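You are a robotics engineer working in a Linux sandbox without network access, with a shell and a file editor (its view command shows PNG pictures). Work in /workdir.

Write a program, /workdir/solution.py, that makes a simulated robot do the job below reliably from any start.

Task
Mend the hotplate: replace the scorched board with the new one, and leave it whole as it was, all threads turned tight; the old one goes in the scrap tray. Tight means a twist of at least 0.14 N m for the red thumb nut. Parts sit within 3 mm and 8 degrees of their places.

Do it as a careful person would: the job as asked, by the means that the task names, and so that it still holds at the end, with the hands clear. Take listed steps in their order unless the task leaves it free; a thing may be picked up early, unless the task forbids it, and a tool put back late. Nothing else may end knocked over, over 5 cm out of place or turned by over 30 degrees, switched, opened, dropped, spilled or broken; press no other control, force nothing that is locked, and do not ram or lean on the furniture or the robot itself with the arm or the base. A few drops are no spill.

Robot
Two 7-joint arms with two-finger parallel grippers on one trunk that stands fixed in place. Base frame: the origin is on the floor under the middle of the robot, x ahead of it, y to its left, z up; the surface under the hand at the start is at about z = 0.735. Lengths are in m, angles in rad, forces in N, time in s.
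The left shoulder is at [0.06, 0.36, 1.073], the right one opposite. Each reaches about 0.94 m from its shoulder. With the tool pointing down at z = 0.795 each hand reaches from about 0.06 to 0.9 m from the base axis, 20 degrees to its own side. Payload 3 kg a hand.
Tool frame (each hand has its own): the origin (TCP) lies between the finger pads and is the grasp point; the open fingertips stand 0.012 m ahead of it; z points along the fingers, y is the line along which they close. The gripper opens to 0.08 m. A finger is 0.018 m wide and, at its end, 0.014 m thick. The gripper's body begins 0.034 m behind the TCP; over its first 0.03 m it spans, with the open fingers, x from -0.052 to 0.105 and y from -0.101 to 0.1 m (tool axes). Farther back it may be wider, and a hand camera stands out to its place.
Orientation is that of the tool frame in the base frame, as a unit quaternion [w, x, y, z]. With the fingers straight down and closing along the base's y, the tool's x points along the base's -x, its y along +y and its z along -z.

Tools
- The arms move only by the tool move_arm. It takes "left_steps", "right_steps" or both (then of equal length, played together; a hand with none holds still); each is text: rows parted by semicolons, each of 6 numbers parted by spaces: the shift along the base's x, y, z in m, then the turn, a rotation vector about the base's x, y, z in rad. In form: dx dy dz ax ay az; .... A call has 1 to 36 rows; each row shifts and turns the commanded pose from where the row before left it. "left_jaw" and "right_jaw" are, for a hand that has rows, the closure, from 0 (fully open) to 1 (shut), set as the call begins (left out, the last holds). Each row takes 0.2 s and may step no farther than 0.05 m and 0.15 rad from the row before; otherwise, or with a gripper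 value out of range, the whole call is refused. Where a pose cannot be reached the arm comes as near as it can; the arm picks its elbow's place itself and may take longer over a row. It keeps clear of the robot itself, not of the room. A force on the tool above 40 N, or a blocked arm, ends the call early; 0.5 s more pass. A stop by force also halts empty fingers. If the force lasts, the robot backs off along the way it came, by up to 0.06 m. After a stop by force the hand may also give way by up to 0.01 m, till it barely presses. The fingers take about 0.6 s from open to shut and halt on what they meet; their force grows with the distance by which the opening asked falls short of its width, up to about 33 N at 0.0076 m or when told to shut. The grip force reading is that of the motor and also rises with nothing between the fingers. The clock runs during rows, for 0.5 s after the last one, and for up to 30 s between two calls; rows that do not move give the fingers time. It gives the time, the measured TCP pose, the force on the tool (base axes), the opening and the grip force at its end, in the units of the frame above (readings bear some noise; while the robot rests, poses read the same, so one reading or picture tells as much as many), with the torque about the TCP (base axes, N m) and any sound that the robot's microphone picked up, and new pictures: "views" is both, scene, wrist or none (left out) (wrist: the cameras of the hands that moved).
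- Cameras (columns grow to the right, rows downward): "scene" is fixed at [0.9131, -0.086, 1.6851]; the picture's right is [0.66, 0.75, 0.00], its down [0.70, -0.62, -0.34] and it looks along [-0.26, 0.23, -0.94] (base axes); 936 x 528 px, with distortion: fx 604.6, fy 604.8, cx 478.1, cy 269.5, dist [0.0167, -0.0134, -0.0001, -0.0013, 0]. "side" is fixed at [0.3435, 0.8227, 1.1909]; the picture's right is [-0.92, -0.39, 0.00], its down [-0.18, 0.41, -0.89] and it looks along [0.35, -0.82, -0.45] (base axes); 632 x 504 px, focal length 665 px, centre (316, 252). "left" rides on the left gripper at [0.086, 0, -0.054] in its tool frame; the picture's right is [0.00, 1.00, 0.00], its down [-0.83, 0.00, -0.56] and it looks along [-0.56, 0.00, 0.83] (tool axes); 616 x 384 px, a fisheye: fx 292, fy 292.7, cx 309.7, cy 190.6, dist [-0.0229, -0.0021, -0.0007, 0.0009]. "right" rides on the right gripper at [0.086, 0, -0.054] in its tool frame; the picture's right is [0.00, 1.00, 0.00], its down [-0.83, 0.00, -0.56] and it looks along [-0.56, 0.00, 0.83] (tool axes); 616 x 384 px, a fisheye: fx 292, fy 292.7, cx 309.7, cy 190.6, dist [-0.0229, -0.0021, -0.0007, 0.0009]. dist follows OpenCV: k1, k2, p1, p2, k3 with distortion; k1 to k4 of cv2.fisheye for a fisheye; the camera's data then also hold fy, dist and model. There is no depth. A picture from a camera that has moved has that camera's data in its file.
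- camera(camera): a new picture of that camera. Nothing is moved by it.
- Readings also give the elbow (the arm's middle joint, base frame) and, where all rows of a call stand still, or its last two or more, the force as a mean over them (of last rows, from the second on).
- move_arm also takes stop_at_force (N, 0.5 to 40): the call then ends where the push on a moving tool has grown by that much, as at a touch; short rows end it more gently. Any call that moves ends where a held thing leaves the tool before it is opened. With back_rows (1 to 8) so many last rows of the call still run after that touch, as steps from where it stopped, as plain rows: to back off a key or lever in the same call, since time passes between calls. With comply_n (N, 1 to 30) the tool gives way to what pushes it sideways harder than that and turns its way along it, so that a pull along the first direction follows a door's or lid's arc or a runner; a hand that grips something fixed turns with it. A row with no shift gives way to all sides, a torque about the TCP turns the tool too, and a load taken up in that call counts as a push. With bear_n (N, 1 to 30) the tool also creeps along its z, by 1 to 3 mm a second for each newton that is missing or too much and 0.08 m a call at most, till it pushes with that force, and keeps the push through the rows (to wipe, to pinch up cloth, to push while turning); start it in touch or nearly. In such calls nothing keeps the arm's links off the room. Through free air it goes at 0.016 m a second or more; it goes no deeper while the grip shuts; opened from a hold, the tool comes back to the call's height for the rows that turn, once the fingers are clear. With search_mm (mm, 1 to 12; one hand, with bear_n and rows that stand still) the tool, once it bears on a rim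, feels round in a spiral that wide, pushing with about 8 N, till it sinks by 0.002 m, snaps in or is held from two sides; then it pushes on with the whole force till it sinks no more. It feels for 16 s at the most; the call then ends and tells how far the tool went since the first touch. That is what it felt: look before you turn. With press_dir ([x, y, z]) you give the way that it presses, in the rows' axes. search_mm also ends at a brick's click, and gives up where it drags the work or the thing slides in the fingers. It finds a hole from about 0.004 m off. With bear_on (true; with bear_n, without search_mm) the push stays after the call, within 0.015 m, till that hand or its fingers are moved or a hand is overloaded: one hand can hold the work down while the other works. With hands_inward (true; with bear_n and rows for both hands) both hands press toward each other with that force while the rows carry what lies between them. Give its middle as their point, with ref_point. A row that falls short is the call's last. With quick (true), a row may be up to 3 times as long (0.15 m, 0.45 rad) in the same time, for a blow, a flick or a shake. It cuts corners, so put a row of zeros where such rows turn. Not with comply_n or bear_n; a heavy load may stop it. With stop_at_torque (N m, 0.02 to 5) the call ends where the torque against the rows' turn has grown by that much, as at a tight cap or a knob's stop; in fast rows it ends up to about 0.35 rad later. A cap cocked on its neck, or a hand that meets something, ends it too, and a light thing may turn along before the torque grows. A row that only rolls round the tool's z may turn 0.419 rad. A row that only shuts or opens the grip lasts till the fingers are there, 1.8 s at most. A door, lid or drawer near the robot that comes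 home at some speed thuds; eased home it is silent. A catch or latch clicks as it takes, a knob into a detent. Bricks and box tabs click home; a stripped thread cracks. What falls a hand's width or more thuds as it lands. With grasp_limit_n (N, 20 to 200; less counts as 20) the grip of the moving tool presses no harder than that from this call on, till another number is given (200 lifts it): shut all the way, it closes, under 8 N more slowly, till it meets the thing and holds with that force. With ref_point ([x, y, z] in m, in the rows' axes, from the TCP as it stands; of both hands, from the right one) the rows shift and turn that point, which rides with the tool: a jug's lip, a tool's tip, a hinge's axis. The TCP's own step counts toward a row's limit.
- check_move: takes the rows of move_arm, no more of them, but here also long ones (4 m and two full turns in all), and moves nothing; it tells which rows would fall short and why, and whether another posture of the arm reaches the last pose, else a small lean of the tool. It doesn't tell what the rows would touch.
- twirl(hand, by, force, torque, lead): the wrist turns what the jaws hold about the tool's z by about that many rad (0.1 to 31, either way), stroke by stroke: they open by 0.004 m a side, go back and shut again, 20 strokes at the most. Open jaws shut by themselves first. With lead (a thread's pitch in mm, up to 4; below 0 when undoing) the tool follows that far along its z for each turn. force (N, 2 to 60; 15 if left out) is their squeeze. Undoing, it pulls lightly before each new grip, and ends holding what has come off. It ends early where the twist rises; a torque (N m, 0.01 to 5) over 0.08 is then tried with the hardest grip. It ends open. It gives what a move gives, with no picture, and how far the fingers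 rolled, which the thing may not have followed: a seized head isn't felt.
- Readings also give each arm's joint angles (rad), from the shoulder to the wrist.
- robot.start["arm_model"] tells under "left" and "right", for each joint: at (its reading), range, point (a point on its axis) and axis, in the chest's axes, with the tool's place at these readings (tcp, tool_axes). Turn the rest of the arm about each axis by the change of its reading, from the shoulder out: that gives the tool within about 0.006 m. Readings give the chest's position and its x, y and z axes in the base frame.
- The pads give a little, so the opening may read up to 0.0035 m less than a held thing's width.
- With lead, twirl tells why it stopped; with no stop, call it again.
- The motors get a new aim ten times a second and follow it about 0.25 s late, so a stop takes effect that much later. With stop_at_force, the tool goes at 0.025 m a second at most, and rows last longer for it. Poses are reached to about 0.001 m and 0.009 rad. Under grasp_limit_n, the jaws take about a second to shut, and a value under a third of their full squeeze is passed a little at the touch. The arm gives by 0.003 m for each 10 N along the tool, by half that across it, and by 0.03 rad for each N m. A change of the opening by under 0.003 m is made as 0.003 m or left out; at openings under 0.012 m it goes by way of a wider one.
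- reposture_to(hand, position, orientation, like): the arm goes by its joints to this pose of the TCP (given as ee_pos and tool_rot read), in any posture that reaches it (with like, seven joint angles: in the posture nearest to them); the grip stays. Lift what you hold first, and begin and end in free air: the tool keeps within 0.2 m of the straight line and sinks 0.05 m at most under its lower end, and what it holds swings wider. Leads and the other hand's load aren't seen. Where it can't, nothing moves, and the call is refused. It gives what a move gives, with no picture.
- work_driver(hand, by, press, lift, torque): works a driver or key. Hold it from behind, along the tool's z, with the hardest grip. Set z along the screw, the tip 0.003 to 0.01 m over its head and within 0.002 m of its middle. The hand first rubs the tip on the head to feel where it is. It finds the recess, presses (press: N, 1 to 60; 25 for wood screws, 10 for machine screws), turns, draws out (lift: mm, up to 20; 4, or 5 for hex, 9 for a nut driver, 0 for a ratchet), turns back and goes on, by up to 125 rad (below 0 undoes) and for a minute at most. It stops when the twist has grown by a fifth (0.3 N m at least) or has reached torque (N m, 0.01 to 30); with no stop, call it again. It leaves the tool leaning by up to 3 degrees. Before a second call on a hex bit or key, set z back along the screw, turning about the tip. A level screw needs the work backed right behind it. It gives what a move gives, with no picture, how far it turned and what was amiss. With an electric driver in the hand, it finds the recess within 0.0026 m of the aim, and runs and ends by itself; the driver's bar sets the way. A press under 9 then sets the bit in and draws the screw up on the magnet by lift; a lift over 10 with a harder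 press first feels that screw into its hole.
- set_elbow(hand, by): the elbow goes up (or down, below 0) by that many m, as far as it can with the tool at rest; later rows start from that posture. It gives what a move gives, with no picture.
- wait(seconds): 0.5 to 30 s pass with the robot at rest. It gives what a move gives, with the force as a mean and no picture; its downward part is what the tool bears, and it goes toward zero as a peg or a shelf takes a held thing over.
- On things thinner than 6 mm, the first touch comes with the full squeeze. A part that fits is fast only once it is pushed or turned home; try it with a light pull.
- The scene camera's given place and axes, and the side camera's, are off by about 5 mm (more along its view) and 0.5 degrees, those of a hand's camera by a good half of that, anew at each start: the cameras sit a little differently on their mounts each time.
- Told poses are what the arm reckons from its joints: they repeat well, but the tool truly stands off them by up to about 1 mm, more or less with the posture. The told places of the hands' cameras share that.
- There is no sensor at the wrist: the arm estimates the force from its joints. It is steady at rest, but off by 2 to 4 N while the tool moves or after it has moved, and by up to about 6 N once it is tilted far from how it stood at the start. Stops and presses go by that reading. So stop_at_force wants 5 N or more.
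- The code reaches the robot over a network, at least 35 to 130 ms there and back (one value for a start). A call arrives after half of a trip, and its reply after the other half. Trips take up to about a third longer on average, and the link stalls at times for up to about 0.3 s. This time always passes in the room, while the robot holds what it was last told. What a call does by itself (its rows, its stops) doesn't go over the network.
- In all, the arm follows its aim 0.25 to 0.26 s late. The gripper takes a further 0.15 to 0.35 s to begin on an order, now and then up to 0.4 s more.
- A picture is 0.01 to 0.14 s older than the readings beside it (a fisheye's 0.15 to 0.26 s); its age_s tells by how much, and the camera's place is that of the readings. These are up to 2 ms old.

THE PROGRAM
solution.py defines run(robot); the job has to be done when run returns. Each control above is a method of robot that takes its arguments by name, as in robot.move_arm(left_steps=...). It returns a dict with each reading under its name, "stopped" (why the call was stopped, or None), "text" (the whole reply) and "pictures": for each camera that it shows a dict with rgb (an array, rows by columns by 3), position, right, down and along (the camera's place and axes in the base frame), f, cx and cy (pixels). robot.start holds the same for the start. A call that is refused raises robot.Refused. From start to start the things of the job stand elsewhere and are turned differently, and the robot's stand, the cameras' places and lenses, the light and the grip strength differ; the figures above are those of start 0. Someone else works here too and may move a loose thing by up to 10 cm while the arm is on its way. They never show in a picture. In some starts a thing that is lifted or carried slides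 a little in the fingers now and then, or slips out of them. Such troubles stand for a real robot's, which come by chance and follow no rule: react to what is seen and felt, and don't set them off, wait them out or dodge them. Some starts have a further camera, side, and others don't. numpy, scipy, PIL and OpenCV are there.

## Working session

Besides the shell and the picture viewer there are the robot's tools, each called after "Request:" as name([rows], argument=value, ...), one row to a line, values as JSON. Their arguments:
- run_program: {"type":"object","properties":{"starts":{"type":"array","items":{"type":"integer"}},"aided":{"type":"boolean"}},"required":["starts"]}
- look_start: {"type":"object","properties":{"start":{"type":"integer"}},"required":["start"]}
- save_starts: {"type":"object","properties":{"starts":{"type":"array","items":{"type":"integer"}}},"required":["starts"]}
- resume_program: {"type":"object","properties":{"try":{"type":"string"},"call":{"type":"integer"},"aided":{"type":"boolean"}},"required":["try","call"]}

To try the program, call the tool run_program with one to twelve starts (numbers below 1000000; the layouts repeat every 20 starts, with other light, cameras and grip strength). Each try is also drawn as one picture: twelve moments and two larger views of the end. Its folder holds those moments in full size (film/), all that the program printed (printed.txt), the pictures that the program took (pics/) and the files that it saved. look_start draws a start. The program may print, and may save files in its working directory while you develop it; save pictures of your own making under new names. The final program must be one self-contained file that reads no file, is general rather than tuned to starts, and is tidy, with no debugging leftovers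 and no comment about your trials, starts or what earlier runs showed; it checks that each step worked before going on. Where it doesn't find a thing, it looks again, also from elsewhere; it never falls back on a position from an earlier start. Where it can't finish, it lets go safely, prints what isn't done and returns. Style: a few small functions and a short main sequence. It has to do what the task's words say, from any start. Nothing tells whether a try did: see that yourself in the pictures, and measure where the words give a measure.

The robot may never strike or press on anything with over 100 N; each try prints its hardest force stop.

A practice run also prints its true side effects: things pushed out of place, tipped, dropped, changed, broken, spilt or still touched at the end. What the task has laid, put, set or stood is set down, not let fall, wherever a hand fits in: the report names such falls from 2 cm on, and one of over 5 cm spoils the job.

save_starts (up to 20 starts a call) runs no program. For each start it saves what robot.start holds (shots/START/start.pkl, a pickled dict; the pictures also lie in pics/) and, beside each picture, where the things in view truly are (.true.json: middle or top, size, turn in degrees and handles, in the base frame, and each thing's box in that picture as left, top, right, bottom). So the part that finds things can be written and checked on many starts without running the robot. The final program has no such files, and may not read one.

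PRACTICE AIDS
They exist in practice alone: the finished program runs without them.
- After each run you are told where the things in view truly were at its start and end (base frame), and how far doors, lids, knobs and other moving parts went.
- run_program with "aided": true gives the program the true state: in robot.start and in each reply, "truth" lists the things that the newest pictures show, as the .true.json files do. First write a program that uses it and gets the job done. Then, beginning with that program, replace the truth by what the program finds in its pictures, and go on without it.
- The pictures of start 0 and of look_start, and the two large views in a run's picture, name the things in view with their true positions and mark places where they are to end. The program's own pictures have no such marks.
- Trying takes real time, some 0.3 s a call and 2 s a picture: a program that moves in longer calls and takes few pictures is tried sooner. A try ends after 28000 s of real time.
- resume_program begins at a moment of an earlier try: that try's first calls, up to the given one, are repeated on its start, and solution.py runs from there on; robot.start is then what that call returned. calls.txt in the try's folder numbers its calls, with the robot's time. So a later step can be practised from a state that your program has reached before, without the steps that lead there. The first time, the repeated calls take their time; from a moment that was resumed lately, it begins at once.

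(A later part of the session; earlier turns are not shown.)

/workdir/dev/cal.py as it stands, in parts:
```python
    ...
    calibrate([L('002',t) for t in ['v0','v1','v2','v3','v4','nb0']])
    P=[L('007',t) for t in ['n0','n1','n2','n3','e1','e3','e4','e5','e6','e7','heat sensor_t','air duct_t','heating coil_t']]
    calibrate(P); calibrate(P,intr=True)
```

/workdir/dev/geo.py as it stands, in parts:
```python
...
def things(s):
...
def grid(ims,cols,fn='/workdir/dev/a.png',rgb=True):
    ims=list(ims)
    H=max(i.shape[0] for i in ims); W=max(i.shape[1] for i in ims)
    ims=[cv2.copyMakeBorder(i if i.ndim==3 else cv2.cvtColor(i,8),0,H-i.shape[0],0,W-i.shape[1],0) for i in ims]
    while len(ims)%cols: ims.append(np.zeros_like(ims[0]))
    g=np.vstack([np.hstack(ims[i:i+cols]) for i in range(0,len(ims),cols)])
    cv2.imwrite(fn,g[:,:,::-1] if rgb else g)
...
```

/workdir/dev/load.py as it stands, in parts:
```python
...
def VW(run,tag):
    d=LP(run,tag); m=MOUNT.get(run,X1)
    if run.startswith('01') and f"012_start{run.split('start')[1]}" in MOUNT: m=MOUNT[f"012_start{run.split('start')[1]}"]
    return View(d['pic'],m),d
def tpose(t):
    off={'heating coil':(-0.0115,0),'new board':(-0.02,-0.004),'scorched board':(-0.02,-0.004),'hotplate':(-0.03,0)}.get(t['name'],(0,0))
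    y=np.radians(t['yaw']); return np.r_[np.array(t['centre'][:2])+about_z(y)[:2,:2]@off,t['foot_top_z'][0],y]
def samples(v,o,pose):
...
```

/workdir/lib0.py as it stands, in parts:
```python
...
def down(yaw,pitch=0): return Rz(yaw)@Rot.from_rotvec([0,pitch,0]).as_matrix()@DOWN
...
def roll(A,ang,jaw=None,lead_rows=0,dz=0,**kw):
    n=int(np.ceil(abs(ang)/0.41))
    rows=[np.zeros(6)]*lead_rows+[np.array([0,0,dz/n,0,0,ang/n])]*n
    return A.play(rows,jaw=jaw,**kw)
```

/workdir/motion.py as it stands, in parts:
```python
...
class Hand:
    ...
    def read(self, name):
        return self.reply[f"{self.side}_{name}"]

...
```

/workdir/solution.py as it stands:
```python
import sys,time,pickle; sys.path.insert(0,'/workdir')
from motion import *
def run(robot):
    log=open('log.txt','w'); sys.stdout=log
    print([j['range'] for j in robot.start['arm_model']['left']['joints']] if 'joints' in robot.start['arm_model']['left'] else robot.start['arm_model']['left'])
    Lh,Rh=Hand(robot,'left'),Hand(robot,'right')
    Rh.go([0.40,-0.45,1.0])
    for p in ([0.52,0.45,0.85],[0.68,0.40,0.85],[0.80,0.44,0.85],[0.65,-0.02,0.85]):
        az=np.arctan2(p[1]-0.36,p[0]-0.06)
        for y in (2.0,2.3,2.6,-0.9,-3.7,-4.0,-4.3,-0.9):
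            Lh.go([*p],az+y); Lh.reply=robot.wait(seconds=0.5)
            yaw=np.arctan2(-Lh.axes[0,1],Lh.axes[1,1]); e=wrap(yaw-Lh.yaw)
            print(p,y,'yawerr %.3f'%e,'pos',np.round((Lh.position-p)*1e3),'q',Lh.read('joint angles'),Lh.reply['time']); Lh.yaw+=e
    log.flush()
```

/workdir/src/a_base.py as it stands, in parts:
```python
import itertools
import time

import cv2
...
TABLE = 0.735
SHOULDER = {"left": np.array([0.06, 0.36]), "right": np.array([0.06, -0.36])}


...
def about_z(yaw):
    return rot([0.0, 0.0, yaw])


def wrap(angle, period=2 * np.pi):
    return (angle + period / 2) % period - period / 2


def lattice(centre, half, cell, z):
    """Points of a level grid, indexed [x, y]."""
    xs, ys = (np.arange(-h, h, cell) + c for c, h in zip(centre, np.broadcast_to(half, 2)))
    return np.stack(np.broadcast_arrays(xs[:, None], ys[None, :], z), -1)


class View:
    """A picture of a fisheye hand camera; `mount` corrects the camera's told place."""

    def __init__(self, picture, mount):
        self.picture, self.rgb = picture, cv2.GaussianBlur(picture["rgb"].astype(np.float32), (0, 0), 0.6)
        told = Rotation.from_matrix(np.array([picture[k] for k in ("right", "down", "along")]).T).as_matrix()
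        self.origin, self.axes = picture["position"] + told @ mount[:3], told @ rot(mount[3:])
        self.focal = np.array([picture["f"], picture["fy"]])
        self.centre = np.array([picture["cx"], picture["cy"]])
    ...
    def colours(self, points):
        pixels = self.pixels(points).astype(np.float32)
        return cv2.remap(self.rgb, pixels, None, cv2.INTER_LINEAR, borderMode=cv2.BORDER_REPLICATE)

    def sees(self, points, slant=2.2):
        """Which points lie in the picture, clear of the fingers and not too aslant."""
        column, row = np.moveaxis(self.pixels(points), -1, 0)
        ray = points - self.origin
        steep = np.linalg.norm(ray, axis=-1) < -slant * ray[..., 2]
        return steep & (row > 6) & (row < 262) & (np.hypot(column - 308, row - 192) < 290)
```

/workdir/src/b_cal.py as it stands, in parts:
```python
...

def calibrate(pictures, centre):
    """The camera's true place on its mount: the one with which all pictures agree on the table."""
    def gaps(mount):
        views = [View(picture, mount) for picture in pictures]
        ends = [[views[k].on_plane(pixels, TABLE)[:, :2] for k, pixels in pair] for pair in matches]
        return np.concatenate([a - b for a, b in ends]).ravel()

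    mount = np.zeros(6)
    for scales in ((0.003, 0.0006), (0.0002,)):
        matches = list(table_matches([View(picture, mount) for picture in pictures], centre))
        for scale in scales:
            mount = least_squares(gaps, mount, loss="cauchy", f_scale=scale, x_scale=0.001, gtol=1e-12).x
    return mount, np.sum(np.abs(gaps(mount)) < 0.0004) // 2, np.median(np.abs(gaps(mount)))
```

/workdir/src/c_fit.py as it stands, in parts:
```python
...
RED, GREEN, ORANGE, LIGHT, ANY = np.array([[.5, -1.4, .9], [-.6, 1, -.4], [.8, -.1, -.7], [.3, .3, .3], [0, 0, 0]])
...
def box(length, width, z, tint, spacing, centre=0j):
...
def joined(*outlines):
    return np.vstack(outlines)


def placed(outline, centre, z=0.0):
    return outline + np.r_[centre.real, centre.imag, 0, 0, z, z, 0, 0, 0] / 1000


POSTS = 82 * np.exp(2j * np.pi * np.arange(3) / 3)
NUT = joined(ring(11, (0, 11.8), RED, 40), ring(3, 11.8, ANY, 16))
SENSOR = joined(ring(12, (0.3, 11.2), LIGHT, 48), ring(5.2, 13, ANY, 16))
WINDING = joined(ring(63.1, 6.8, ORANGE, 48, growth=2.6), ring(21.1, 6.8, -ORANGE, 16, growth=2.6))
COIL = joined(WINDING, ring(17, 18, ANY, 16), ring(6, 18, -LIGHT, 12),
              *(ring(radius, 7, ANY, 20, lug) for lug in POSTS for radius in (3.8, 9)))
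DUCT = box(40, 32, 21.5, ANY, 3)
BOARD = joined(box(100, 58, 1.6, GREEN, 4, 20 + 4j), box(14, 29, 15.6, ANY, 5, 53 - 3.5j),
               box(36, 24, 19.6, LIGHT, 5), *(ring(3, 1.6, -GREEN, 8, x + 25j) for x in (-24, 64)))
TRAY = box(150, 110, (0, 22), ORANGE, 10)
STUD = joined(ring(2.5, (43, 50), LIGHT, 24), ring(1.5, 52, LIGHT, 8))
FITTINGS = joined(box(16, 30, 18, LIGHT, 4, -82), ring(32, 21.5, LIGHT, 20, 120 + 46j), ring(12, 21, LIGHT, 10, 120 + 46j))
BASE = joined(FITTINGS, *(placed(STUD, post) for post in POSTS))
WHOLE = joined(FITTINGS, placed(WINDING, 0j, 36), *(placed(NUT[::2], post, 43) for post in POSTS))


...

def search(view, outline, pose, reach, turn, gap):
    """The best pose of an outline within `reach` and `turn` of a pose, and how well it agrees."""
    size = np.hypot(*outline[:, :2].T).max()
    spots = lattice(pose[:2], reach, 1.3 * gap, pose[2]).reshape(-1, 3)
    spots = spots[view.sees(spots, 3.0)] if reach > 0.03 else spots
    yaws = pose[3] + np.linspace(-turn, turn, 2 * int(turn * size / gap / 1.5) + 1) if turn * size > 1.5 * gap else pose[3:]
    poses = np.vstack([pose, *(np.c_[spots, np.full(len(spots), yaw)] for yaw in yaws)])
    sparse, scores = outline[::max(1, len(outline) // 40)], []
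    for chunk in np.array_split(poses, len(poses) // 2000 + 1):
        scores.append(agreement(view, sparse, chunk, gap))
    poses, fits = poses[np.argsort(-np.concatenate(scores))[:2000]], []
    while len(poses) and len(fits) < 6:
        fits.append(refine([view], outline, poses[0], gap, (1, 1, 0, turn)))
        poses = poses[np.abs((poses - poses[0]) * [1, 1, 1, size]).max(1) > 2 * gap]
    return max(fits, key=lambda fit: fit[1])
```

```bash
cd /workdir && cut -c1-330 runs/013_start1/log.txt | sed 's/  */ /g' | awk 'NR==1 || 1' | cut -c1-250; grep -h -i twirl runs/00[3458]*/calls.txt | sort -u | cut -c1-200 | head
```

```text
{'at': [0.02094, -0.10647, 0.05899, 2.25968, 0.00768, 0.98925, 0.07557], 'range': [[-2.86234, 2.86234], [-1.72788, 1.72788], [-2.86234, 2.86234], [0.10472, 3.03687], [-2.86234, 2.86234], [-0.57596, 3.12414], [-3.64774, 2.07694]], 'point': [[0.06, 0.3
[0.52, 0.45, 0.85] 2.0 yawerr -0.001 pos [0. 0. 0.] q [-0.106, 0.192, -0.082, 2.503, 0.038, 0.454, 1.97] 5.2
[0.52, 0.45, 0.85] 2.3 yawerr -0.001 pos [-0. -0. -0.] q [0.476, 0.241, -0.627, 2.498, 0.319, 0.466, 2.07] 7.4
[0.52, 0.45, 0.85] 2.6 yawerr 0.003 pos [ 0. 0. -1.] q [0.969, 0.449, -1.077, 2.457, 0.75, 0.592, 2.075] 9.3
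[0.52, 0.45, 0.85] -0.9 yawerr 0.003 pos [ 0. 0. -1.] q [0.312, 0.218, -0.475, 2.499, 0.218, 0.459, -1.052] 12.7
[0.52, 0.45, 0.85] -3.7 yawerr -0.003 pos [-0. 1. -0.] q [-0.393, 0.195, 0.187, 2.503, -0.08, 0.45, -3.646] 16.5
[0.52, 0.45, 0.85] -4.0 yawerr 0.001 pos [-0. -0. -0.] q [-1.126, 0.311, 0.867, 2.485, -0.504, 0.504, -3.637] 18.6
[0.52, 0.45, 0.85] -4.3 yawerr 0.000 pos [ 0. 0. -0.] q [-1.491, 0.614, 1.21, 2.429, -0.953, 0.721, -3.646] 20.5
[0.52, 0.45, 0.85] -0.9 yawerr -0.004 pos [ 0. -0. -0.] q [-0.915, 0.251, 0.674, 2.496, -0.354, 0.473, -0.649] 23.9
[0.68, 0.4, 0.85] 2.0 yawerr 0.002 pos [-1. 0. -0.] q [-0.143, 0.524, 0.08, 1.948, -0.066, 0.672, 2.046] 26.9
[0.68, 0.4, 0.85] 2.3 yawerr 0.002 pos [ 0. 0. -0.] q [0.342, 0.571, -0.424, 1.934, 0.349, 0.707, 2.077] 28.8
[0.68, 0.4, 0.85] 2.6 yawerr -0.001 pos [-0. -0. -0.] q [0.796, 0.824, -0.948, 1.892, 0.867, 0.899, 2.072] 30.7
[0.68, 0.4, 0.85] -0.9 yawerr -0.002 pos [-0. 0. -0.] q [0.279, 0.557, -0.358, 1.937, 0.288, 0.7, -1.089] 34.1
[0.68, 0.4, 0.85] -3.7 yawerr 0.001 pos [-0. -0. -0.] q [-0.229, 0.531, 0.169, 1.943, -0.134, 0.682, -3.611] 37.1
[0.68, 0.4, 0.85] -4.0 yawerr -0.001 pos [-1. 1. 0.] q [-0.682, 0.644, 0.653, 1.922, -0.559, 0.759, -3.646] 39.1
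[0.68, 0.4, 0.85] -4.3 yawerr 0.005 pos [-1. -1. -1.] q [-1.098, 1.108, 1.223, 1.859, -1.185, 1.138, -3.637] 41.9
[0.68, 0.4, 0.85] -0.9 yawerr -0.000 pos [ 0. 0. -0.] q [-0.86, 0.764, 0.864, 1.897, -0.77, 0.853, -0.428] 46.0
[0.8, 0.44, 0.85] 2.0 yawerr -0.006 pos [-1. 1. -1.] q [-0.229, 0.887, 0.168, 1.307, -0.157, 0.963, 2.07] 49.5
[0.8, 0.44, 0.85] 2.3 yawerr 0.006 pos [-1. -0. -0.] q [0.246, 0.951, -0.51, 1.299, 0.49, 1.016, 2.072] 52.2
[0.8, 0.44, 0.85] 2.6 yawerr -0.036 pos [-1. -1. -0.] q [0.62, 1.457, -1.388, 1.236, 1.403, 1.44, 2.077] 55.3
[0.8, 0.44, 0.85] -0.9 yawerr -0.003 pos [-0. -1. -1.] q [0.602, 1.388, -1.297, 1.236, 1.3, 1.377, -1.375] 58.8
[0.8, 0.44, 0.85] -3.7 yawerr 0.003 pos [ 0. -4. -1.] q [-0.188, 0.881, 0.12, 1.311, -0.113, 0.956, -3.637] 63.4
[0.8, 0.44, 0.85] -4.0 yawerr -0.003 pos [ 0. -0. -0.] q [-0.649, 1.089, 0.836, 1.267, -0.815, 1.127, -3.644] 65.6
[0.8, 0.44, 0.85] -4.3 yawerr 0.162 pos [-1. 1. 1.] q [-0.846, 1.573, 1.536, 1.232, -1.562, 1.538, -3.644] 68.8
[0.8, 0.44, 0.85] -0.9 yawerr 0.002 pos [-1. -0. -0.] q [-0.822, 1.41, 1.328, 1.234, -1.335, 1.4, -0.417] 72.2
[0.65, -0.02, 0.85] 2.0 yawerr -0.003 pos [ 0. -1. 0.] q [0.454, 0.74, 0.143, 1.567, -0.126, 0.841, 2.07] 76.9
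[0.65, -0.02, 0.85] 2.3 yawerr 0.004 pos [ 0. 1. -0.] q [0.937, 0.794, -0.45, 1.557, 0.414, 0.883, 2.072] 78.9
[0.65, -0.02, 0.85] 2.6 yawerr -0.001 pos [-0. 1. -0.] q [1.37, 1.175, -1.134, 1.503, 1.121, 1.196, 2.066] 81.7
[0.65, -0.02, 0.85] -0.9 yawerr 0.003 pos [ 0. 0. -0.] q [1.152, 0.911, -0.742, 1.532, 0.696, 0.979, -1.267] 85.9
[0.65, -0.02, 0.85] -3.7 yawerr -0.005 pos [ 0. -1. 0.] q [0.471, 0.74, 0.122, 1.566, -0.11, 0.841, -3.643] 90.0
[0.65, -0.02, 0.85] -4.0 yawerr 0.003 pos [-0. -0. -0.] q [0.019, 0.892, 0.705, 1.536, -0.665, 0.963, -3.641] 92.1
[0.65, -0.02, 0.85] -4.3 yawerr 0.076 pos [ 0. 1. -0.] q [-0.305, 1.447, 1.417, 1.477, -1.431, 1.429, -3.644] 95.2
[0.65, -0.02, 0.85] -0.9 yawerr -0.001 pos [-0. 1. 0.] q [-0.286, 1.363, 1.333, 1.477, -1.333, 1.361, -0.332] 98.6
11 79.7 s twirl
14 117.1 s twirl
17 154.3 s twirl
18 267.8 s twirl
19 342.3 s twirl
194 423.2 s twirl
196 435.9 s twirl
198 447.6 s twirl
20 191.5 s twirl
20 387.0 s twirl
```

```bash
cd /workdir
python3 - <<'E'
s=open('src/a_base.py').read()
s=s.replace('import itertools\nimport time\n','import itertools\nfrom dataclasses import dataclass\n')
s=s.replace('''SHOULDER = {"left": np.array([0.06, 0.36]), "right": np.array([0.06, -0.36])}
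''','''TRAVEL = 0.835  # height of the TCP at which a held part clears the hotplate
REACH = 0.785  # from the shoulder, with the tool pointing down


class Trouble(Exception):
    """A step that did not work."""


# ---------------------------------------------------------------- geometry (a pose is x, y, z, yaw)
''')
s=s.replace('''def lattice(''','''def compose(frame, local):
    return np.r_[frame[:3] + about_z(frame[3]) @ local[:3], frame[3] + local[3]]


def inverse(pose):
    return -np.r_[about_z(-pose[3]) @ pose[:3], pose[3]]


def at_height(pose, z):
    return np.array([pose[0], pose[1], z, pose[3]])


def apart(first, second):
    return np.linalg.norm(first[..., :2] - second[:2], axis=-1)


def lattice(''')
s=s.replace('\n\n\n# ---------------------------------------------------------------- geometry (a pose is x, y, z, yaw)\n\n\ndef rot','\n\n\n# ---------------------------------------------------------------- geometry (a pose is x, y, z, yaw)\n\ndef rot')
s=s.replace('class View:','# ---------------------------------------------------------------- seeing\n\nclass View:')
open('src/a_base.py','w').write(s)
E
cat > src/d_map.py <<'E'


def bare_table(views, points):
    """Where the table is bare: two views agree on its pattern there, and nothing plain or green covers it."""
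    flats = [(cv2.GaussianBlur(view.colours(points), (0, 0), 0.7), view.sees(points)) for view in views]
    bare, near = np.zeros(points.shape[:2], bool), np.ones((3, 3))
    for (first, seen), (second, also) in itertools.combinations(flats, 2):
        a, b = np.log(first + 15), np.log(second + 15)
        a -= cv2.blur(np.clip(a - b, -0.4, 0.4), (21, 21))
        differs = np.maximum(a - cv2.dilate(b, near), cv2.erode(b, near) - a).max(2) > 0.13
        plain = ndimage.distance_transform_edt(cv2.morphologyEx(b, cv2.MORPH_GRADIENT, near).max(2) < 0.2) > 13
        covered = cv2.dilate(plain.astype(np.uint8), np.ones((29, 29))) | (second @ GREEN > 0.16 * second.mean(2))
        bare |= seen & also & ~ndimage.binary_dilation(differs | (covered > 0), near, 3)
    return bare
E
cat > /tmp/v.py <<'E'
import sys; sys.path.insert(0,'/workdir/dev')
from load import *
ims=[]
for s in (0,14,15,16,7,4):
    r=f'012_start{s}'; V=[VW(r,t)[0] for t in ('m0','m1','m2')]; H=things(s)['hotplate'][0]['centre']
    P=lattice((H[0]-0.03,H[1]+0.12),(0.19,0.46),0.0015,TABLE); t=time.time(); m=bare_table(V,P)
    best=np.argmin([np.linalg.norm(P-v.origin,axis=-1) for v in V],0); im=np.choose(best[...,None],[v.colours(P) for v in V])
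    im[~m]=im[~m]*0.6+np.array([0,0,110])
    ims.append(np.clip(im,0,255).astype(np.uint8)[::-1,::-1])
grid(ims,2)
E
python3 /tmp/v.py
```

```text
(no output)
```

View /workdir/dev/a.png

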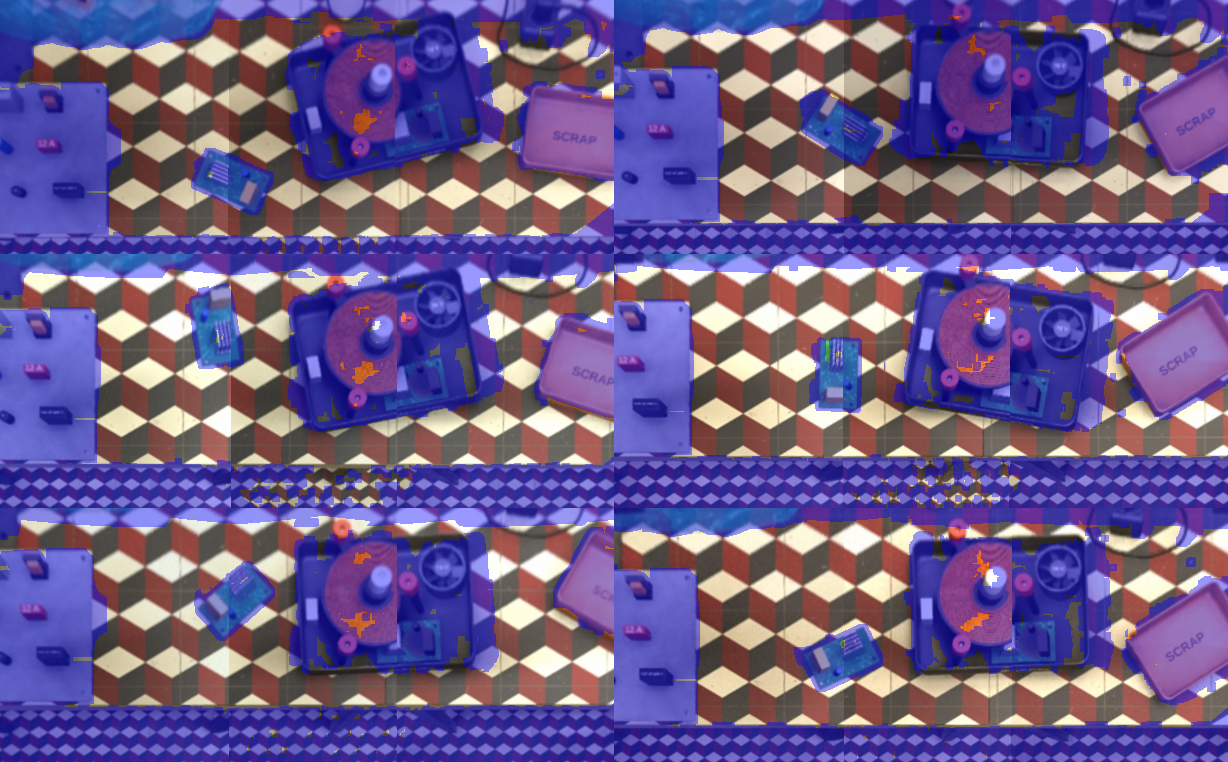

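```bash
cd /workdir && ls runs/004_start1 | head -30 | tr '\n' ' '; grep -h -i -E "twirl|rolled|thread|twist" runs/00[3458]*/printed.txt runs/00[3458]*/log.txt 2>/dev/null | sed 's/F \[.*g [0-9.]* //' | cut -c1-330 | sort -u | head -14; grep -h -i "twirl" runs/00[348]*/*.py 2>/dev/null | cut -c1-220 | sort -u
```

```text
c0.pkl calls.txt film film.png pics printed.txt solution.py tmp.pkl the twist at the wrist rose to the torque asked for
twirl t 117.1 p [0.5327, 0.1655, 0.796] yaw -5.6 q7 0.304 | None | ['fingers rolled: -6.283', 'strokes: 4']
twirl t 142.7 p [0.5343, 0.1673, 0.7989] yaw 115.8 q7 2.073 | None | ['fingers rolled: -15.708', 'strokes: 6']
twirl t 154.3 p [0.5329, 0.1658, 0.7974] yaw -5.4 q7 0.284 | None | ['fingers rolled: -6.283', 'strokes: 4']
twirl t 186.9 p [0.5338, 0.1676, 0.8058] yaw 116.1 q7 2.025 | it has come off its thread and is still held | ['fingers rolled: -9.425', 'strokes: 4']
twirl t 191.5 p [0.5332, 0.1659, 0.7983] yaw -5.2 q7 0.297 | None | ['fingers rolled: -6.283', 'strokes: 4']
twirl t 229.1 p [0.5325, 0.1663, 0.7998] yaw -5.2 q7 0.293 | None | ['fingers rolled: -6.283', 'strokes: 4']
twirl t 238.6 p [0.5328, 0.1665, 0.8053] yaw 114.9 q7 2.039 | it has come off its thread and is still held | ['fingers rolled: -2.094', 'strokes: 2']
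twirl t 267.8 p [0.675, 0.1506, 0.7959] yaw 114.4 q7 2.035 | None | ['fingers rolled: -14.661', 'strokes: 6']
twirl t 342.3 p [0.6743, 0.1513, 0.7986] yaw 104.7 q7 1.925 | None | ['fingers rolled: -15.533', 'strokes: 6']
twirl t 387.0 p [0.6738, 0.1526, 0.8056] yaw 105.0 q7 1.937 | it has come off its thread and is still held | ['fingers rolled: -9.425', 'strokes: 4']
twirl t 42.4 p [0.5326, 0.1648, 0.7936] yaw -6.2 q7 0.305 | None | ['fingers rolled: -6.283', 'strokes: 4']
twirl t 423.2 p [0.5319, 0.1631, 0.7897] yaw 60.1 q7 1.307 | the twist at the wrist rose to the torque asked for | ['fingers rolled: 0.035', 'strokes: 2']
twirl t 435.9 p [0.5319, 0.1633, 0.7898] yaw 46.3 q7 1.108 | the twist at the wrist rose to the torque asked for | ['fingers rolled: 0.017', 'strokes: 2']
            A.last=robot.twirl(hand='left',by=-31,force=30,lead=-0.8); A.brief('twirl')
        A.last=robot.twirl(hand='left',by=-6.28,force=30,lead=-1.0); A.brief('twirl')
        A.last=robot.twirl(hand='left',by=3,force=30,torque=tq,lead=0.8); A.brief('twirl'); print(A.last['stopped'])
```

```bash
cd /workdir && python3 - <<'E'
s=open('src/c_fit.py').read()
s=s.replace('''def search(view, outline, pose, reach, turn, gap):
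    """The best pose of an outline within `reach` and `turn` of a pose, and how well it agrees."""''','''def search(view, outline, pose, reach, turn, gap, taken=()):
    """The best pose of an outline within `reach` and `turn` of a pose, and how well it agrees."""''')
s=s.replace('''    spots = spots[view.sees(spots, 3.0)] if reach > 0.03 else spots
''','''    for other in taken:
        spots = spots[apart(spots, other) > size]
''')
s=s.replace('''BASE = joined(FITTINGS, *(placed(STUD, post) for post in POSTS))
WHOLE = joined(FITTINGS, placed(WINDING, 0j, 36), *(placed(NUT[::2], post, 43) for post in POSTS))
''','''HOUSING = box(260, 180, 25, ANY, 20, 30)
''')
open('src/c_fit.py','w').write(s)
E
cat >> dev/load.py <<'E'
BASE=joined(FITTINGS,*(placed(STUD,post) for post in POSTS)); WHOLE=joined(FITTINGS,placed(WINDING,0j,36),*(placed(NUT[::2],post,43) for post in POSTS))
E
cat > src/e_hand.py <<'E'


# ---------------------------------------------------------------- moving

class Hand:
    """An arm with its gripper pointing down. At yaw 0 its camera looks down and ahead."""

    def __init__(self, robot, side):
        self.robot, self.side, self.sign = robot, side, 1 if side == "left" else -1
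        self.shoulder = np.array([0.06, 0.36 * self.sign])
        self.mount, self.load = np.zeros(6), None
        self.note(robot.start)
        self.aim = self.pose

    def note(self, reply):
        self.reply, self.opening = reply, reply[f"{self.side}_opening"]
        position = np.array(reply[f"{self.side}_ee_pos"])
        axes = Rotation.from_quat(np.roll(reply[f"{self.side}_tool_rot"], -1)).as_matrix()
        rough = self.bearing(position) + self.sign * reply[f"{self.side}_joint angles"][6]
        self.pose = np.r_[position, rough + wrap(np.arctan2(-axes[0, 1], axes[1, 1]) - rough)]
        self.lean = np.cross(axes[:, 2], [0, 0, -1.0])

    def bearing(self, position):
        return np.arctan2(*(position[:2] - self.shoulder)[::-1])

    def reaches(self, pose):
        return apart(pose, self.shoulder) <= REACH

    def play(self, rows, width=None, **options):
        options[f"{self.side}_steps"] = ";".join(" ".join(f"{value:.6f}" for value in row) for row in rows)
        if width is not None:
            options[f"{self.side}_jaw"] = 1 - width / 0.08
        self.note(self.robot.move_arm(**options))

    def grip(self, width):
        self.play(np.zeros((1, 6)), width)

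    def go(self, pose, step=0.04, width=None, force=None):
        """Goes straight to a pose; with `force`, a touch may end the move. Tells whether it arrived."""
        shift = pose - self.aim
        count = int(np.clip(np.ceil(max(np.linalg.norm(shift[:3]) / step, abs(shift[3]) / 0.4)), 1, 36))
        lean = self.lean[:2] if np.linalg.norm(self.lean) > 0.012 else np.zeros(2)
        options = {"stop_at_force": force} if force else {"quick": abs(shift[3]) / count > 0.14}
        self.play([np.r_[shift[:3], lean, shift[3]] / count] * count, width, **options)
        arrived = not self.reply["stopped"] and np.abs((self.pose - pose) * [1, 1, 1, 0.1]).max() < 0.006
        self.aim = pose if arrived else self.pose
        if not arrived and not force:
            raise Trouble(f"the {self.side} hand did not arrive ({self.reply['stopped']})")
        return arrived

    def travel(self, pose, width=None):
        """Goes to a pose over the top of everything, with the wrist inside its range."""
        middle = self.bearing(pose) - 0.8 * self.sign
        pose = np.r_[pose[:3], middle + wrap(pose[3] - middle)]
        if np.abs((pose - self.aim) * [1, 1, 0, 0.05]).max() > 0.015:
            if self.aim[2] < TRAVEL - 0.003:
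                self.go(at_height(self.aim, TRAVEL), 0.02)
            if pose[2] < TRAVEL:
                self.go(at_height(pose, TRAVEL), width=width)
        self.go(pose, width=width)

    def descend(self, z, step, force=7, width=None):
        """Goes down to a height or until something is firmly in the way; gives the height reached."""
        goal = at_height(self.aim, z)
        for _ in range(5):
            before = self.pose[2]
            if self.go(goal, step, width, force) or before - self.pose[2] < 0.001:
                break
        return self.pose[2]

    def look(self):
        self.note(self.robot.wait(seconds=0.7))
        self.aim = self.aim + 0.3 * (self.pose - self.aim)
        return View(self.robot.camera(camera=self.side)["pictures"][self.side], self.mount)

    def look_from(self, x, y, z, yaw=0.0):
        self.travel(np.array([x, y, z, yaw]))
        return self.look()

    def twirl(self, **options):
        self.note(self.robot.twirl(hand=self.side, force=30, **options))
        self.aim = self.pose
        return self.reply["stopped"] or "", abs(self.reply["fingers rolled"])

    def rest(self):
        self.travel(np.array([0.40, 0.45 * self.sign, 1.0, 0.0]), 0.08)

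    def calibrate(self, x, y):
        stops = [(0.04, -0.04, 0.86, 0), (0, 0, 0.86, 1.5), (0, 0, 0.835, 0.3), (0.04, 0.04, 0.86, -0.6),
                 (0, 0, 0.86, -1.5), (0, 0, 0.835, -3.0), (0, 0, 0.93, -1.5)]
        pictures = [self.look_from(x + dx, y + dy, z, self.sign * yaw).picture for dx, dy, z, yaw in stops]
        self.mount, agreeing, _ = calibrate(pictures, (x, y))
        if agreeing < 40 or np.abs(self.mount[:3]).max() > 0.015:
            self.mount = np.zeros(6)
            raise Trouble(f"the {self.side} camera's pictures do not agree on the table")
E
cat > src/f_job.py <<'E'


# ---------------------------------------------------------------- the job

@dataclass(eq=False)
class Thing:
    name: str
    outline: np.ndarray
    period: float  # it looks the same when turned by this much; 0 if it is round
    hover: float  # height of the TCP over its foot for a good look
    hold: float = 0.0  # height of the TCP over its foot in a grasp
    width: float = 0.0  # where it is grasped
    gape: float = 0.0  # opening with which the fingers pass it
    seat: np.ndarray = None  # its pose in the hotplate
    seated: bool = True
    pose: np.ndarray = None
    held: np.ndarray = None  # its pose in the hand
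    spot: np.ndarray = None  # its place on the table


def seat_at(centre, z):
    return np.array([centre.real, centre.imag, z, 0.0]) / 1000


PITCH = 0.8  # of the studs, mm
THREAD = 0.005  # how far a nut runs down its stud
FULL = 2 * np.pi


class Repair:
    def __init__(self, robot):
        self.left, self.right = Hand(robot, "left"), Hand(robot, "right")
        self.base = Thing("hotplate", None, FULL, 0.135, seated=False)
        self.tray = Thing("scrap tray", TRAY, np.pi, 0.17, seated=False)
        self.sensor = Thing("heat sensor", SENSOR, 0, 0.06, 0.014, 0.024, 0.036, seat_at(0j, 54))
        self.nuts = [Thing(f"thumb nut {k + 1}", NUT, 0, 0.06, 0.0145, 0.022, 0.033, seat_at(post, 43))
                     for k, post in enumerate(POSTS)]
        self.coil = Thing("heating coil", COIL, FULL, 0.1, 0.0205, 0.034, 0.048, seat_at(0j, 36))
        self.duct = Thing("air duct", DUCT, np.pi, 0.07, 0.0215, 0.032, 0.0365, seat_at(40 - 52j, 9.6))
        self.old, self.new = (Thing(name, BOARD, FULL, 0.1, 0.023, 0.024, 0.034, seat_at(40 - 52j, 8), seated)
                              for name, seated in (("scorched board", True), ("new board", False)))
        self.covers = [self.sensor, *self.nuts, self.coil, self.duct]
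        self.things = [self.base, self.tray, self.old, self.new, *self.covers]

    # ------------------------------------------------------------ finding things

    def base_outline(self):
        return joined(FITTINGS, *(placed(NUT, post, 43) if nut.seated else placed(STUD, post)
                                  for nut, post in zip(self.nuts, POSTS)))

    def place_base(self, pose):
        self.base.pose = pose
        for part in self.things:
            if part.seated:
                part.pose = compose(pose, part.seat)

    def tool_yaw(self, thing, pose):
        """Square to the thing, and with the camera on the side away from the hotplate's tall parts."""
        base = self.base.pose
        facing = np.arctan2(*(base - pose)[1::-1]) if apart(base, pose) > 0.1 else base[3]
        return facing + wrap(pose[3] - facing, thing.period) if thing.period else facing

    def hover(self, hand, thing):
        hand.travel(np.r_[thing.pose[:2], thing.pose[2] + thing.hover, self.tool_yaw(thing, thing.pose)],
                    None if hand.load else 0.08)
        return hand.look()

    def locate(self, hand, thing):
        """Hovers over a thing and measures its pose; looks round for it if it is gone."""
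        for _ in range(4):
            turn = 0.15 if thing.period else 0
            pose, score = search(self.hover(hand, thing), thing.outline, thing.pose, 0.008, turn, 0.0015)
            steady = score > 0.3 and apart(pose, thing.pose) < 0.007
            thing.pose = pose if score > 0.3 else self.seek(hand, thing, 0.13)
            if steady:
                return
        raise Trouble(f"cannot make out the {thing.name}")

    def locate_base(self):
        self.base.outline = self.base_outline()
        self.locate(self.left, self.base)
        self.place_base(self.base.pose)

    def seek(self, hand, thing, reach):
        """Looks for a thing from several sides, within `reach` of where it is thought to be."""
        taken = [other.pose for other in self.things
                 if other is not thing and other.outline is thing.outline and other.pose is not None]
        size = np.hypot(*thing.outline[:, :2].T).max()
        for yaw in (0.0, -1.5 * hand.sign, 1.5 * hand.sign):
            x, y = thing.pose[:2] - 0.05 * np.array([np.cos(yaw), np.sin(yaw)])
            over = np.array([x, y]) - hand.shoulder
            x, y = hand.shoulder + over * min(1, 0.74 / np.linalg.norm(over))
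            view = hand.look_from(x, y, TABLE + 0.07 + 1.2 * reach, yaw)
            pose, score = search(view, thing.outline, thing.pose, reach, thing.period / 2, 0.0015 + size / 20, taken)
            if score > 0.45:
                return pose
        raise Trouble(f"cannot find the {thing.name}")

    def find_hotplate(self):
        whole = joined(self.base_outline(), placed(WINDING, 0j, 36))
        for x, y in ((0.53, 0.15), (0.65, 0.3), (0.6, -0.05), (0.42, 0.2)):
            view = self.left.look_from(x, y, 1.05)
            coil, _ = search(view, WINDING, np.array([x + 0.15, y, TABLE + 0.036, 0]), 0.35, 0, 0.005)
            pose, score = search(view, whole, at_height(coil, TABLE), 0.006, np.pi, 0.003)
            if score > 0.45:
                return self.place_base(pose)
        raise Trouble("cannot find the hotplate")

    def survey(self):
        self.right.rest()
        self.find_hotplate()
        x, y = self.base.pose[:2]
        self.left.calibrate(min(x, 0.72), y + 0.27)
        views = [self.left.look_from(x - 0.12, y + dy, 0.98) for dy in (0.33, 0.08, -0.17)]
        self.cells = lattice((x, y + 0.05), (0.22, 0.5), 0.0015, TABLE)
        self.bare = bare_table(views, self.cells)
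        self.locate_base()
        for thing in (self.tray, self.new):
            thing.pose, score = max((search(view, thing.outline, np.r_[x, view.origin[1], TABLE, 0], 0.22,
                                            thing.period / 2, 0.007, [self.old.pose]) for view in views[::2]),
                                    key=lambda fit: fit[1])
            if score < 0.45:
                thing.pose = self.seek(self.left, thing, 0.25)

    # ------------------------------------------------------------ room on the table

    def footprint(self, thing, pose):
        outline = HOUSING if thing is self.base else thing.outline
        corners = (outline[:, :2] @ about_z(pose[3])[:2, :2].T + pose[:2] - self.cells[0, 0, :2]) / 0.0015
        hull = cv2.convexHull(np.int32(np.round(corners[:, ::-1])))
        return cv2.fillConvexPoly(np.zeros(self.bare.shape, np.uint8), hull, 1)

    def reserve(self, part, hands):
        """Chooses a bare spot near the hotplate where the part and the fingers fit and the hands reach."""
        free = self.bare.astype(np.uint8)
        for other in self.things:
            for pose in (None if other.seated else other.pose, other.spot):
                if other is not part and pose is not None:
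                    free[self.footprint(other, pose) > 0] = 0
        clear = ndimage.distance_transform_edt(np.pad(free, 1))[1:-1, 1:-1].astype(np.float32) * 0.0015
        away = apart(self.cells, self.base.pose)
        allowed = (away > 0.155) & np.all([hand.reaches(self.cells) for hand in hands], 0)
        room = 0.026 if part in (self.sensor, self.duct, *self.nuts) else 0.002
        options = []
        for yaw in self.base.pose[3] + np.linspace(-np.pi, np.pi, 16 if part.period else 1, endpoint=False):
            shape = self.footprint(part, np.r_[self.cells[70, 70], yaw])[:141, :141]
            spare = cv2.erode(clear, shape, borderValue=0) - room
            cost = away - 4 * np.minimum(spare, 0.015) + 0.01 * abs(yaw - self.base.pose[3])
            cost[~allowed | (spare < 0)] = np.inf
            options.append((cost.min(), *self.cells.reshape(-1, 3)[cost.argmin()], yaw))
        if min(options)[0] == np.inf:
            raise Trouble(f"no room on the table for the {part.name}")
        part.spot = np.array(min(options)[1:])

    def make_room(self):
        """Pulls the hotplate closer if a nut is out of reach, and chooses a spot for each part."""
        hand = self.left
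        far = max((nut.pose for nut in self.nuts), key=lambda pose: apart(pose, hand.shoulder))
        if not hand.reaches(far):
            pull = (hand.shoulder - far[:2]) * (1 - (REACH - 0.004) / apart(far, hand.shoulder))
            self.grasp(hand, self.coil)
            hand.go(hand.aim + np.r_[pull, 0, 0], 0.002, force=20)
            self.release(hand)
            self.place_base(self.base.pose + np.r_[pull, 0, 0])
            self.locate_base()
            if max(apart(nut.pose, hand.shoulder) for nut in self.nuts) > REACH + 0.005:
                raise Trouble("a thumb nut is out of reach")
        for part in (self.coil, self.duct, self.sensor, *self.nuts):
            self.reserve(part, [hand])

    # ------------------------------------------------------------ handling parts

    def straddle(self, hand, part, rise=0.0):
        """Brings the open fingers down on both sides of a part."""
        self.locate(hand, part)
        goal = np.r_[part.pose[:2], part.pose[2] + part.hold + rise, self.tool_yaw(part, part.pose)]
        hand.travel(at_height(goal, goal[2] + 0.03), part.gape)
        if hand.descend(goal[2], 0.004) > goal[2] + 0.002:
            raise Trouble(f"something is in the way at the {part.name}")

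    def grasp(self, hand, part):
        self.straddle(hand, part)
        hand.grip(0)
        self.take_hold(hand, part, part.pose[2])

    def take_hold(self, hand, part, z):
        if abs(hand.opening - part.width + 0.001) > 0.002:
            raise Trouble(f"the fingers missed the {part.name}")
        hand.load = part
        part.held = np.array([0, 0, z - hand.pose[2], 0])

    def check_hold(self, hand, view):
        """Measures how the held part sits in the fingers."""
        part = hand.load
        pose, score = search(view, part.outline, compose(hand.pose, part.held), 0.005, 0.1 if part.period else 0, 0.001)
        if score < 0.25 or abs(hand.opening - part.width + 0.001) > 0.002:
            raise Trouble(f"lost hold of the {part.name}")
        part.held = compose(inverse(hand.pose), pose)

    def tool_pose(self, part, goal):
        """The TCP pose that brings the held part to `goal`."""
        return compose(np.r_[goal[:3], self.tool_yaw(part, goal)], inverse(part.held))

    def bring(self, hand, goal):
        """Carries the held part over `goal` and gives the view from there."""
        hand.travel(at_height(self.tool_pose(hand.load, goal), TRAVEL))
        view = hand.look()
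        self.check_hold(hand, view)
        return view

    def lower(self, hand, goal):
        """Lowers the held part onto `goal` and tells how far above it the part came to rest."""
        tool = self.tool_pose(hand.load, goal)
        hand.travel(at_height(tool, tool[2] + 0.03))
        return hand.descend(tool[2] - 0.005, 0.002) - tool[2]

    def release(self, hand):
        part, hand.load = hand.load, None
        hand.grip(part.gape)
        part.pose = compose(hand.pose, part.held)
        hand.go(at_height(hand.aim, hand.aim[2] + 0.03), 0.01)

    def set_down(self, hand, goal):
        part = hand.load
        self.bring(hand, goal)
        if self.lower(hand, goal) > 0.005:
            raise Trouble(f"something lies under the {part.name}")
        self.release(hand)
        part.pose[2] = goal[2]
        self.locate(hand, part)

    # ------------------------------------------------------------ taking apart

    def unscrew(self, nut):
        hand, rolled = self.left, 0.0
        for _ in range(6):
            rise = min(rolled / FULL * PITCH / 1000, THREAD)
            nut.pose[2] = TABLE + nut.seat[2] + rise
            self.straddle(hand, nut)
            stopped, turn = hand.twirl(by=-31, lead=-PITCH)
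            rolled += turn
            if "come off" in stopped:
                return self.take_hold(hand, nut, hand.pose[2] - nut.hold - 0.001)
        raise Trouble(f"the {nut.name} does not come off")

    def pull_off(self, cap):
        hand = self.left
        self.grasp(hand, cap)
        home = hand.aim
        for step in (0.0005, 0.005, 0.002):
            hand.go(at_height(home, home[2] + 0.005), step)
            if "pop" in hand.reply.get("heard", ""):
                return
            hand.go(home, 0.002)
        self.release(hand)
        raise Trouble(f"the {cap.name} does not come off")

    def take_out(self, part):
        hand = self.left
        if part.seated:
            self.locate_base()
        if part.seated and part in self.nuts:
            self.unscrew(part)
        elif part.seated and part is self.sensor:
            self.pull_off(part)
        else:
            self.grasp(hand, part)
        part.seated = False
        hand.go(at_height(hand.aim, hand.aim[2] + 0.03), 0.005)

    def park(self, part):
        self.take_out(part)
        self.set_down(self.left, part.spot)

    def scrap(self):
        """The old board goes to the tray; by way of the table and the right hand if the tray is far."""
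        hand, board = self.left, self.old
        if not hand.reaches(self.tray.pose):
            hand = self.right
            self.reserve(board, [self.left, self.right])
            self.park(board)
            self.left.rest()
            hand.calibrate(board.pose[0] + 0.02, board.pose[1] - 0.06)
            self.grasp(hand, board)
        else:
            self.take_out(board)
        self.locate(hand, self.tray)
        goals = [compose(self.tray.pose + [0, 0, 0, turn], seat_at(-20 - 4j, 4)) for turn in (0, np.pi)]
        self.set_down(hand, min(goals, key=lambda goal: apart(goal, hand.shoulder)))
        self.right.rest()

    # ------------------------------------------------------------ putting together

    def insert(self, part):
        """Takes a part from the table and lowers it into its seat, as far as it goes without force."""
        hand = self.left
        proud = THREAD if part in (self.sensor, *self.nuts) else 0.0
        self.grasp(hand, part)
        for nudge in (0, 0, 1, -1, 1j, -1j):
            self.locate_base()
            goal = compose(self.base.pose, part.seat)
            view = self.bring(hand, goal)
            if part in self.nuts:
                stud, score = search(view, STUD, at_height(goal, TABLE), 0.002, 0, 0.0006)
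                goal = at_height(stud, goal[2]) if score > 0.3 else goal
            if self.lower(hand, goal + seat_at(nudge, 0)) < proud + 0.002:
                return
        raise Trouble(f"the {part.name} does not go into its place")

    def tighten(self, nut):
        hand, rolled = self.left, 0.0
        hand.load, nut.pose = None, compose(hand.pose, nut.held)
        for _ in range(6):
            stopped, turn = hand.twirl(by=31, lead=PITCH, torque=0.22)
            rolled += turn
            rise = max(THREAD - rolled / FULL * PITCH / 1000, 0)
            if "torque asked for" in stopped and rise < 0.002:
                return
            nut.pose = at_height(hand.pose, TABLE + nut.seat[2] + rise)
            self.straddle(hand, nut)
        raise Trouble(f"the {nut.name} does not get tight")

    def put_in(self, part):
        hand = self.left
        self.insert(part)
        if part in self.nuts:
            self.tighten(part)
        else:
            if part is self.sensor:
                hand.go(at_height(hand.aim, hand.aim[2] - 0.012), 0.001, force=20)
            self.release(hand)
        part.seated = True
        self.locate_base()
        self.locate(hand, part)
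        if apart(part.pose, compose(self.base.pose, part.seat)) > 0.002:
            raise Trouble(f"the {part.name} does not sit in its place")

    def let_go(self):
        """Sets down whatever is held and lifts the hands."""
        for hand in (self.left, self.right):
            if hand.load and hand.opening < 0.005:
                hand.load.pose, hand.load = at_height(hand.pose, TABLE), None
            elif hand.load:
                self.bring(hand, hand.load.spot)
                self.lower(hand, hand.load.spot)
                self.release(hand)


def run(robot):
    job = Repair(robot)
    steps = [("look the table over", job.survey), ("make room", job.make_room),
             *((f"take off the {part.name}", job.park, part) for part in job.covers),
             ("put the scorched board in the scrap tray", job.scrap),
             *((f"fit the {part.name}", job.put_in, part) for part in (job.new, *job.covers[::-1]))]
    for done, (name, step, *part) in enumerate(steps):
        try:
            step(*part)
        except (Trouble, robot.Refused) as trouble:
            print(f"Could not {name}: {trouble}. Not done: " + "; ".join(each[0] for each in steps[done:]))
            break
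    job.left.rest()
E
cat > dev/wrap.py <<'E'


# ======== development logging (not part of the final program)
import sys, time, pickle, traceback, functools, os
np.set_printoptions(suppress=True, linewidth=220)
LOG = {}
def _f(p): return '(%.1f %.1f %.1f %.1f)' % (*(np.asarray(p[:3]) * 1e3), np.degrees(p[3]))
def _log(*a): print(*a, file=LOG['f']); LOG['f'].flush()
def _truth(reply):
    t = reply.get('truth') or []
    return t['things'] if isinstance(t, dict) else t
def _tp(t):
    off = {'heating coil': (-0.0115, 0), 'new board': (-0.02, -0.004), 'scorched board': (-0.02, -0.004), 'hotplate': (-0.03, 0)}.get(t['name'], (0, 0))
    y = np.radians(t['yaw']); return np.r_[np.array(t['centre'][:2]) + about_z(y)[:2, :2] @ off, t['foot_top_z'][0], y]
def _kind(o):
    for n, m in (('red thumb nut', NUT), ('heat sensor', SENSOR), ('heating coil', COIL), ('air duct', DUCT), ('board', BOARD), ('scrap tray', TRAY), ('stud', STUD), ('winding', WINDING)):
        if o is m: return n
    return 'hotplate'
class Proxy:
    def __init__(s, robot): s.r = robot; s.start = robot.start; s.Refused = robot.Refused; s.n = 0
    def __getattr__(s, name):
        def call(**kw):
            s.n += 1
            try: r = getattr(s.r, name)(**kw)
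            except s.Refused as e: _log('   REFUSED', name, e); raise
            if name == 'camera':
                LOG['truth'] = _truth(r); h = getattr(LOG['job'], kw['camera'], None); LOG['pic'] = s.n
                pickle.dump(dict(pic=r['pictures'][kw['camera']], truth=LOG['truth'], pose=h.pose, mount=h.mount, opening=h.opening, load=h.load and h.load.name), open(f'v{s.n}.pkl', 'wb'))
            elif name == 'twirl' or r.get('stopped') or r.get('heard') or 'stop_at_force' in kw:
                k = 'right' if 'right_steps' in kw else 'left'
                _log(f'     #{s.n} {name} t{r["time"]:.0f} p{np.round(np.array(r[k + "_ee_pos"]) * 1e3, 1)} F{r[k + "_wrist_force"]} op{r[k + "_opening"]}', r.get('fingers rolled', ''), r.get('heard', ''), str(r.get('stopped') or '').replace('the force on the tool changed', 'F')[:110])
            if 'time' in r: LOG['t'] = r['time']
            return r
        return call
_search = search
def search(view, outline, pose, reach, *a):
    p, sc = _search(view, outline, pose, reach, *a); k = _kind(outline); extra = ''
    T = [t for t in LOG.get('truth', []) if t['name'] == k or (k == 'board' and t['name'] in ('new board', 'scorched board'))]
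    if T:
        t = min(T, key=lambda t: apart(_tp(t), p)); d = p - _tp(t); d[3] = wrap(d[3], np.pi) if k not in ('red thumb nut', 'heat sensor') else 0
        extra = 'err' + _f(d) + (f' tilt{t["tilt"]}' if t['tilt'] else '')
    _log(f'    v{LOG.get("pic")} {k} r{reach} s{sc:.2f}', _f(p), 'd' + _f(p - pose), extra)
    return p, sc
_calibrate = calibrate
def calibrate(*a):
    m = _calibrate(*a); _log('    mount', np.round(m[0] * 1e3, 2), m[1], round(m[2] * 1e3, 3)); return m
def _traced(name, depth):
    f = getattr(Repair, name)
    def g(self, *a):
        LOG['job'] = self
        if depth == 0: _log(f'== {name}', *[x.name for x in a if isinstance(x, Thing)], f't{LOG.get("t", 0):.0f} call {LOG["p"].n} real {time.time() - LOG["t0"]:.0f}')
        if depth == 0 and hasattr(self, 'bare'):
            pickle.dump(dict(things=[{k: v for k, v in vars(t).items() if k != 'outline'} for t in self.things], cells=(self.cells[0, 0], self.cells.shape), bare=self.bare, mounts=(self.left.mount, self.right.mount)), open(f'state{LOG["p"].n}.pkl', 'wb'))
        try: r = f(self, *a)
        except Trouble as e:
            if not getattr(e, 'seen', 0): _log(f'  !! TROUBLE in {name}: {e}'); e.seen = 1
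            raise
        if name == 'lower': _log(f'   lower -> {r * 1e3:.1f}')
        if name == 'check_hold': _log('   held', _f(a[0].load.held))
        if name == 'reserve': _log('   spot', a[0].name, _f(a[0].spot))
        return r
    setattr(Repair, name, g)
for _n in ('survey', 'make_room', 'park', 'scrap', 'put_in', 'let_go'): _traced(_n, 0)
for _n in ('lower', 'check_hold', 'reserve'): _traced(_n, 1)
_run = run
def run(robot):
    LOG['f'] = open('log.txt', 'w'); LOG['t0'] = time.time(); LOG['p'] = Proxy(robot)
    try: _run(LOG['p'])
    except Exception: _log(traceback.format_exc()); print('CRASH', traceback.format_exc()[-300:])
    _log('end', LOG.get('t'), 'real', time.time() - LOG['t0'])
E
cat > dev/build.py <<'E'
import glob,sys
s=''.join(open(f).read() for f in sorted(glob.glob('/workdir/src/*.py')))
if sys.argv[1]=='dev': s+=open('/workdir/dev/wrap.py').read()
for f in sys.argv[2:]: s+='\n'+open(f).read()
open('/workdir/solution.py','w').write(s); compile(s,'solution.py','exec'); print(len(s.split('\n')),'lines')
E
python3 dev/build.py dev && python3 -m pyflakes solution.py 2>/dev/null | head
```

```text
768 lines
```

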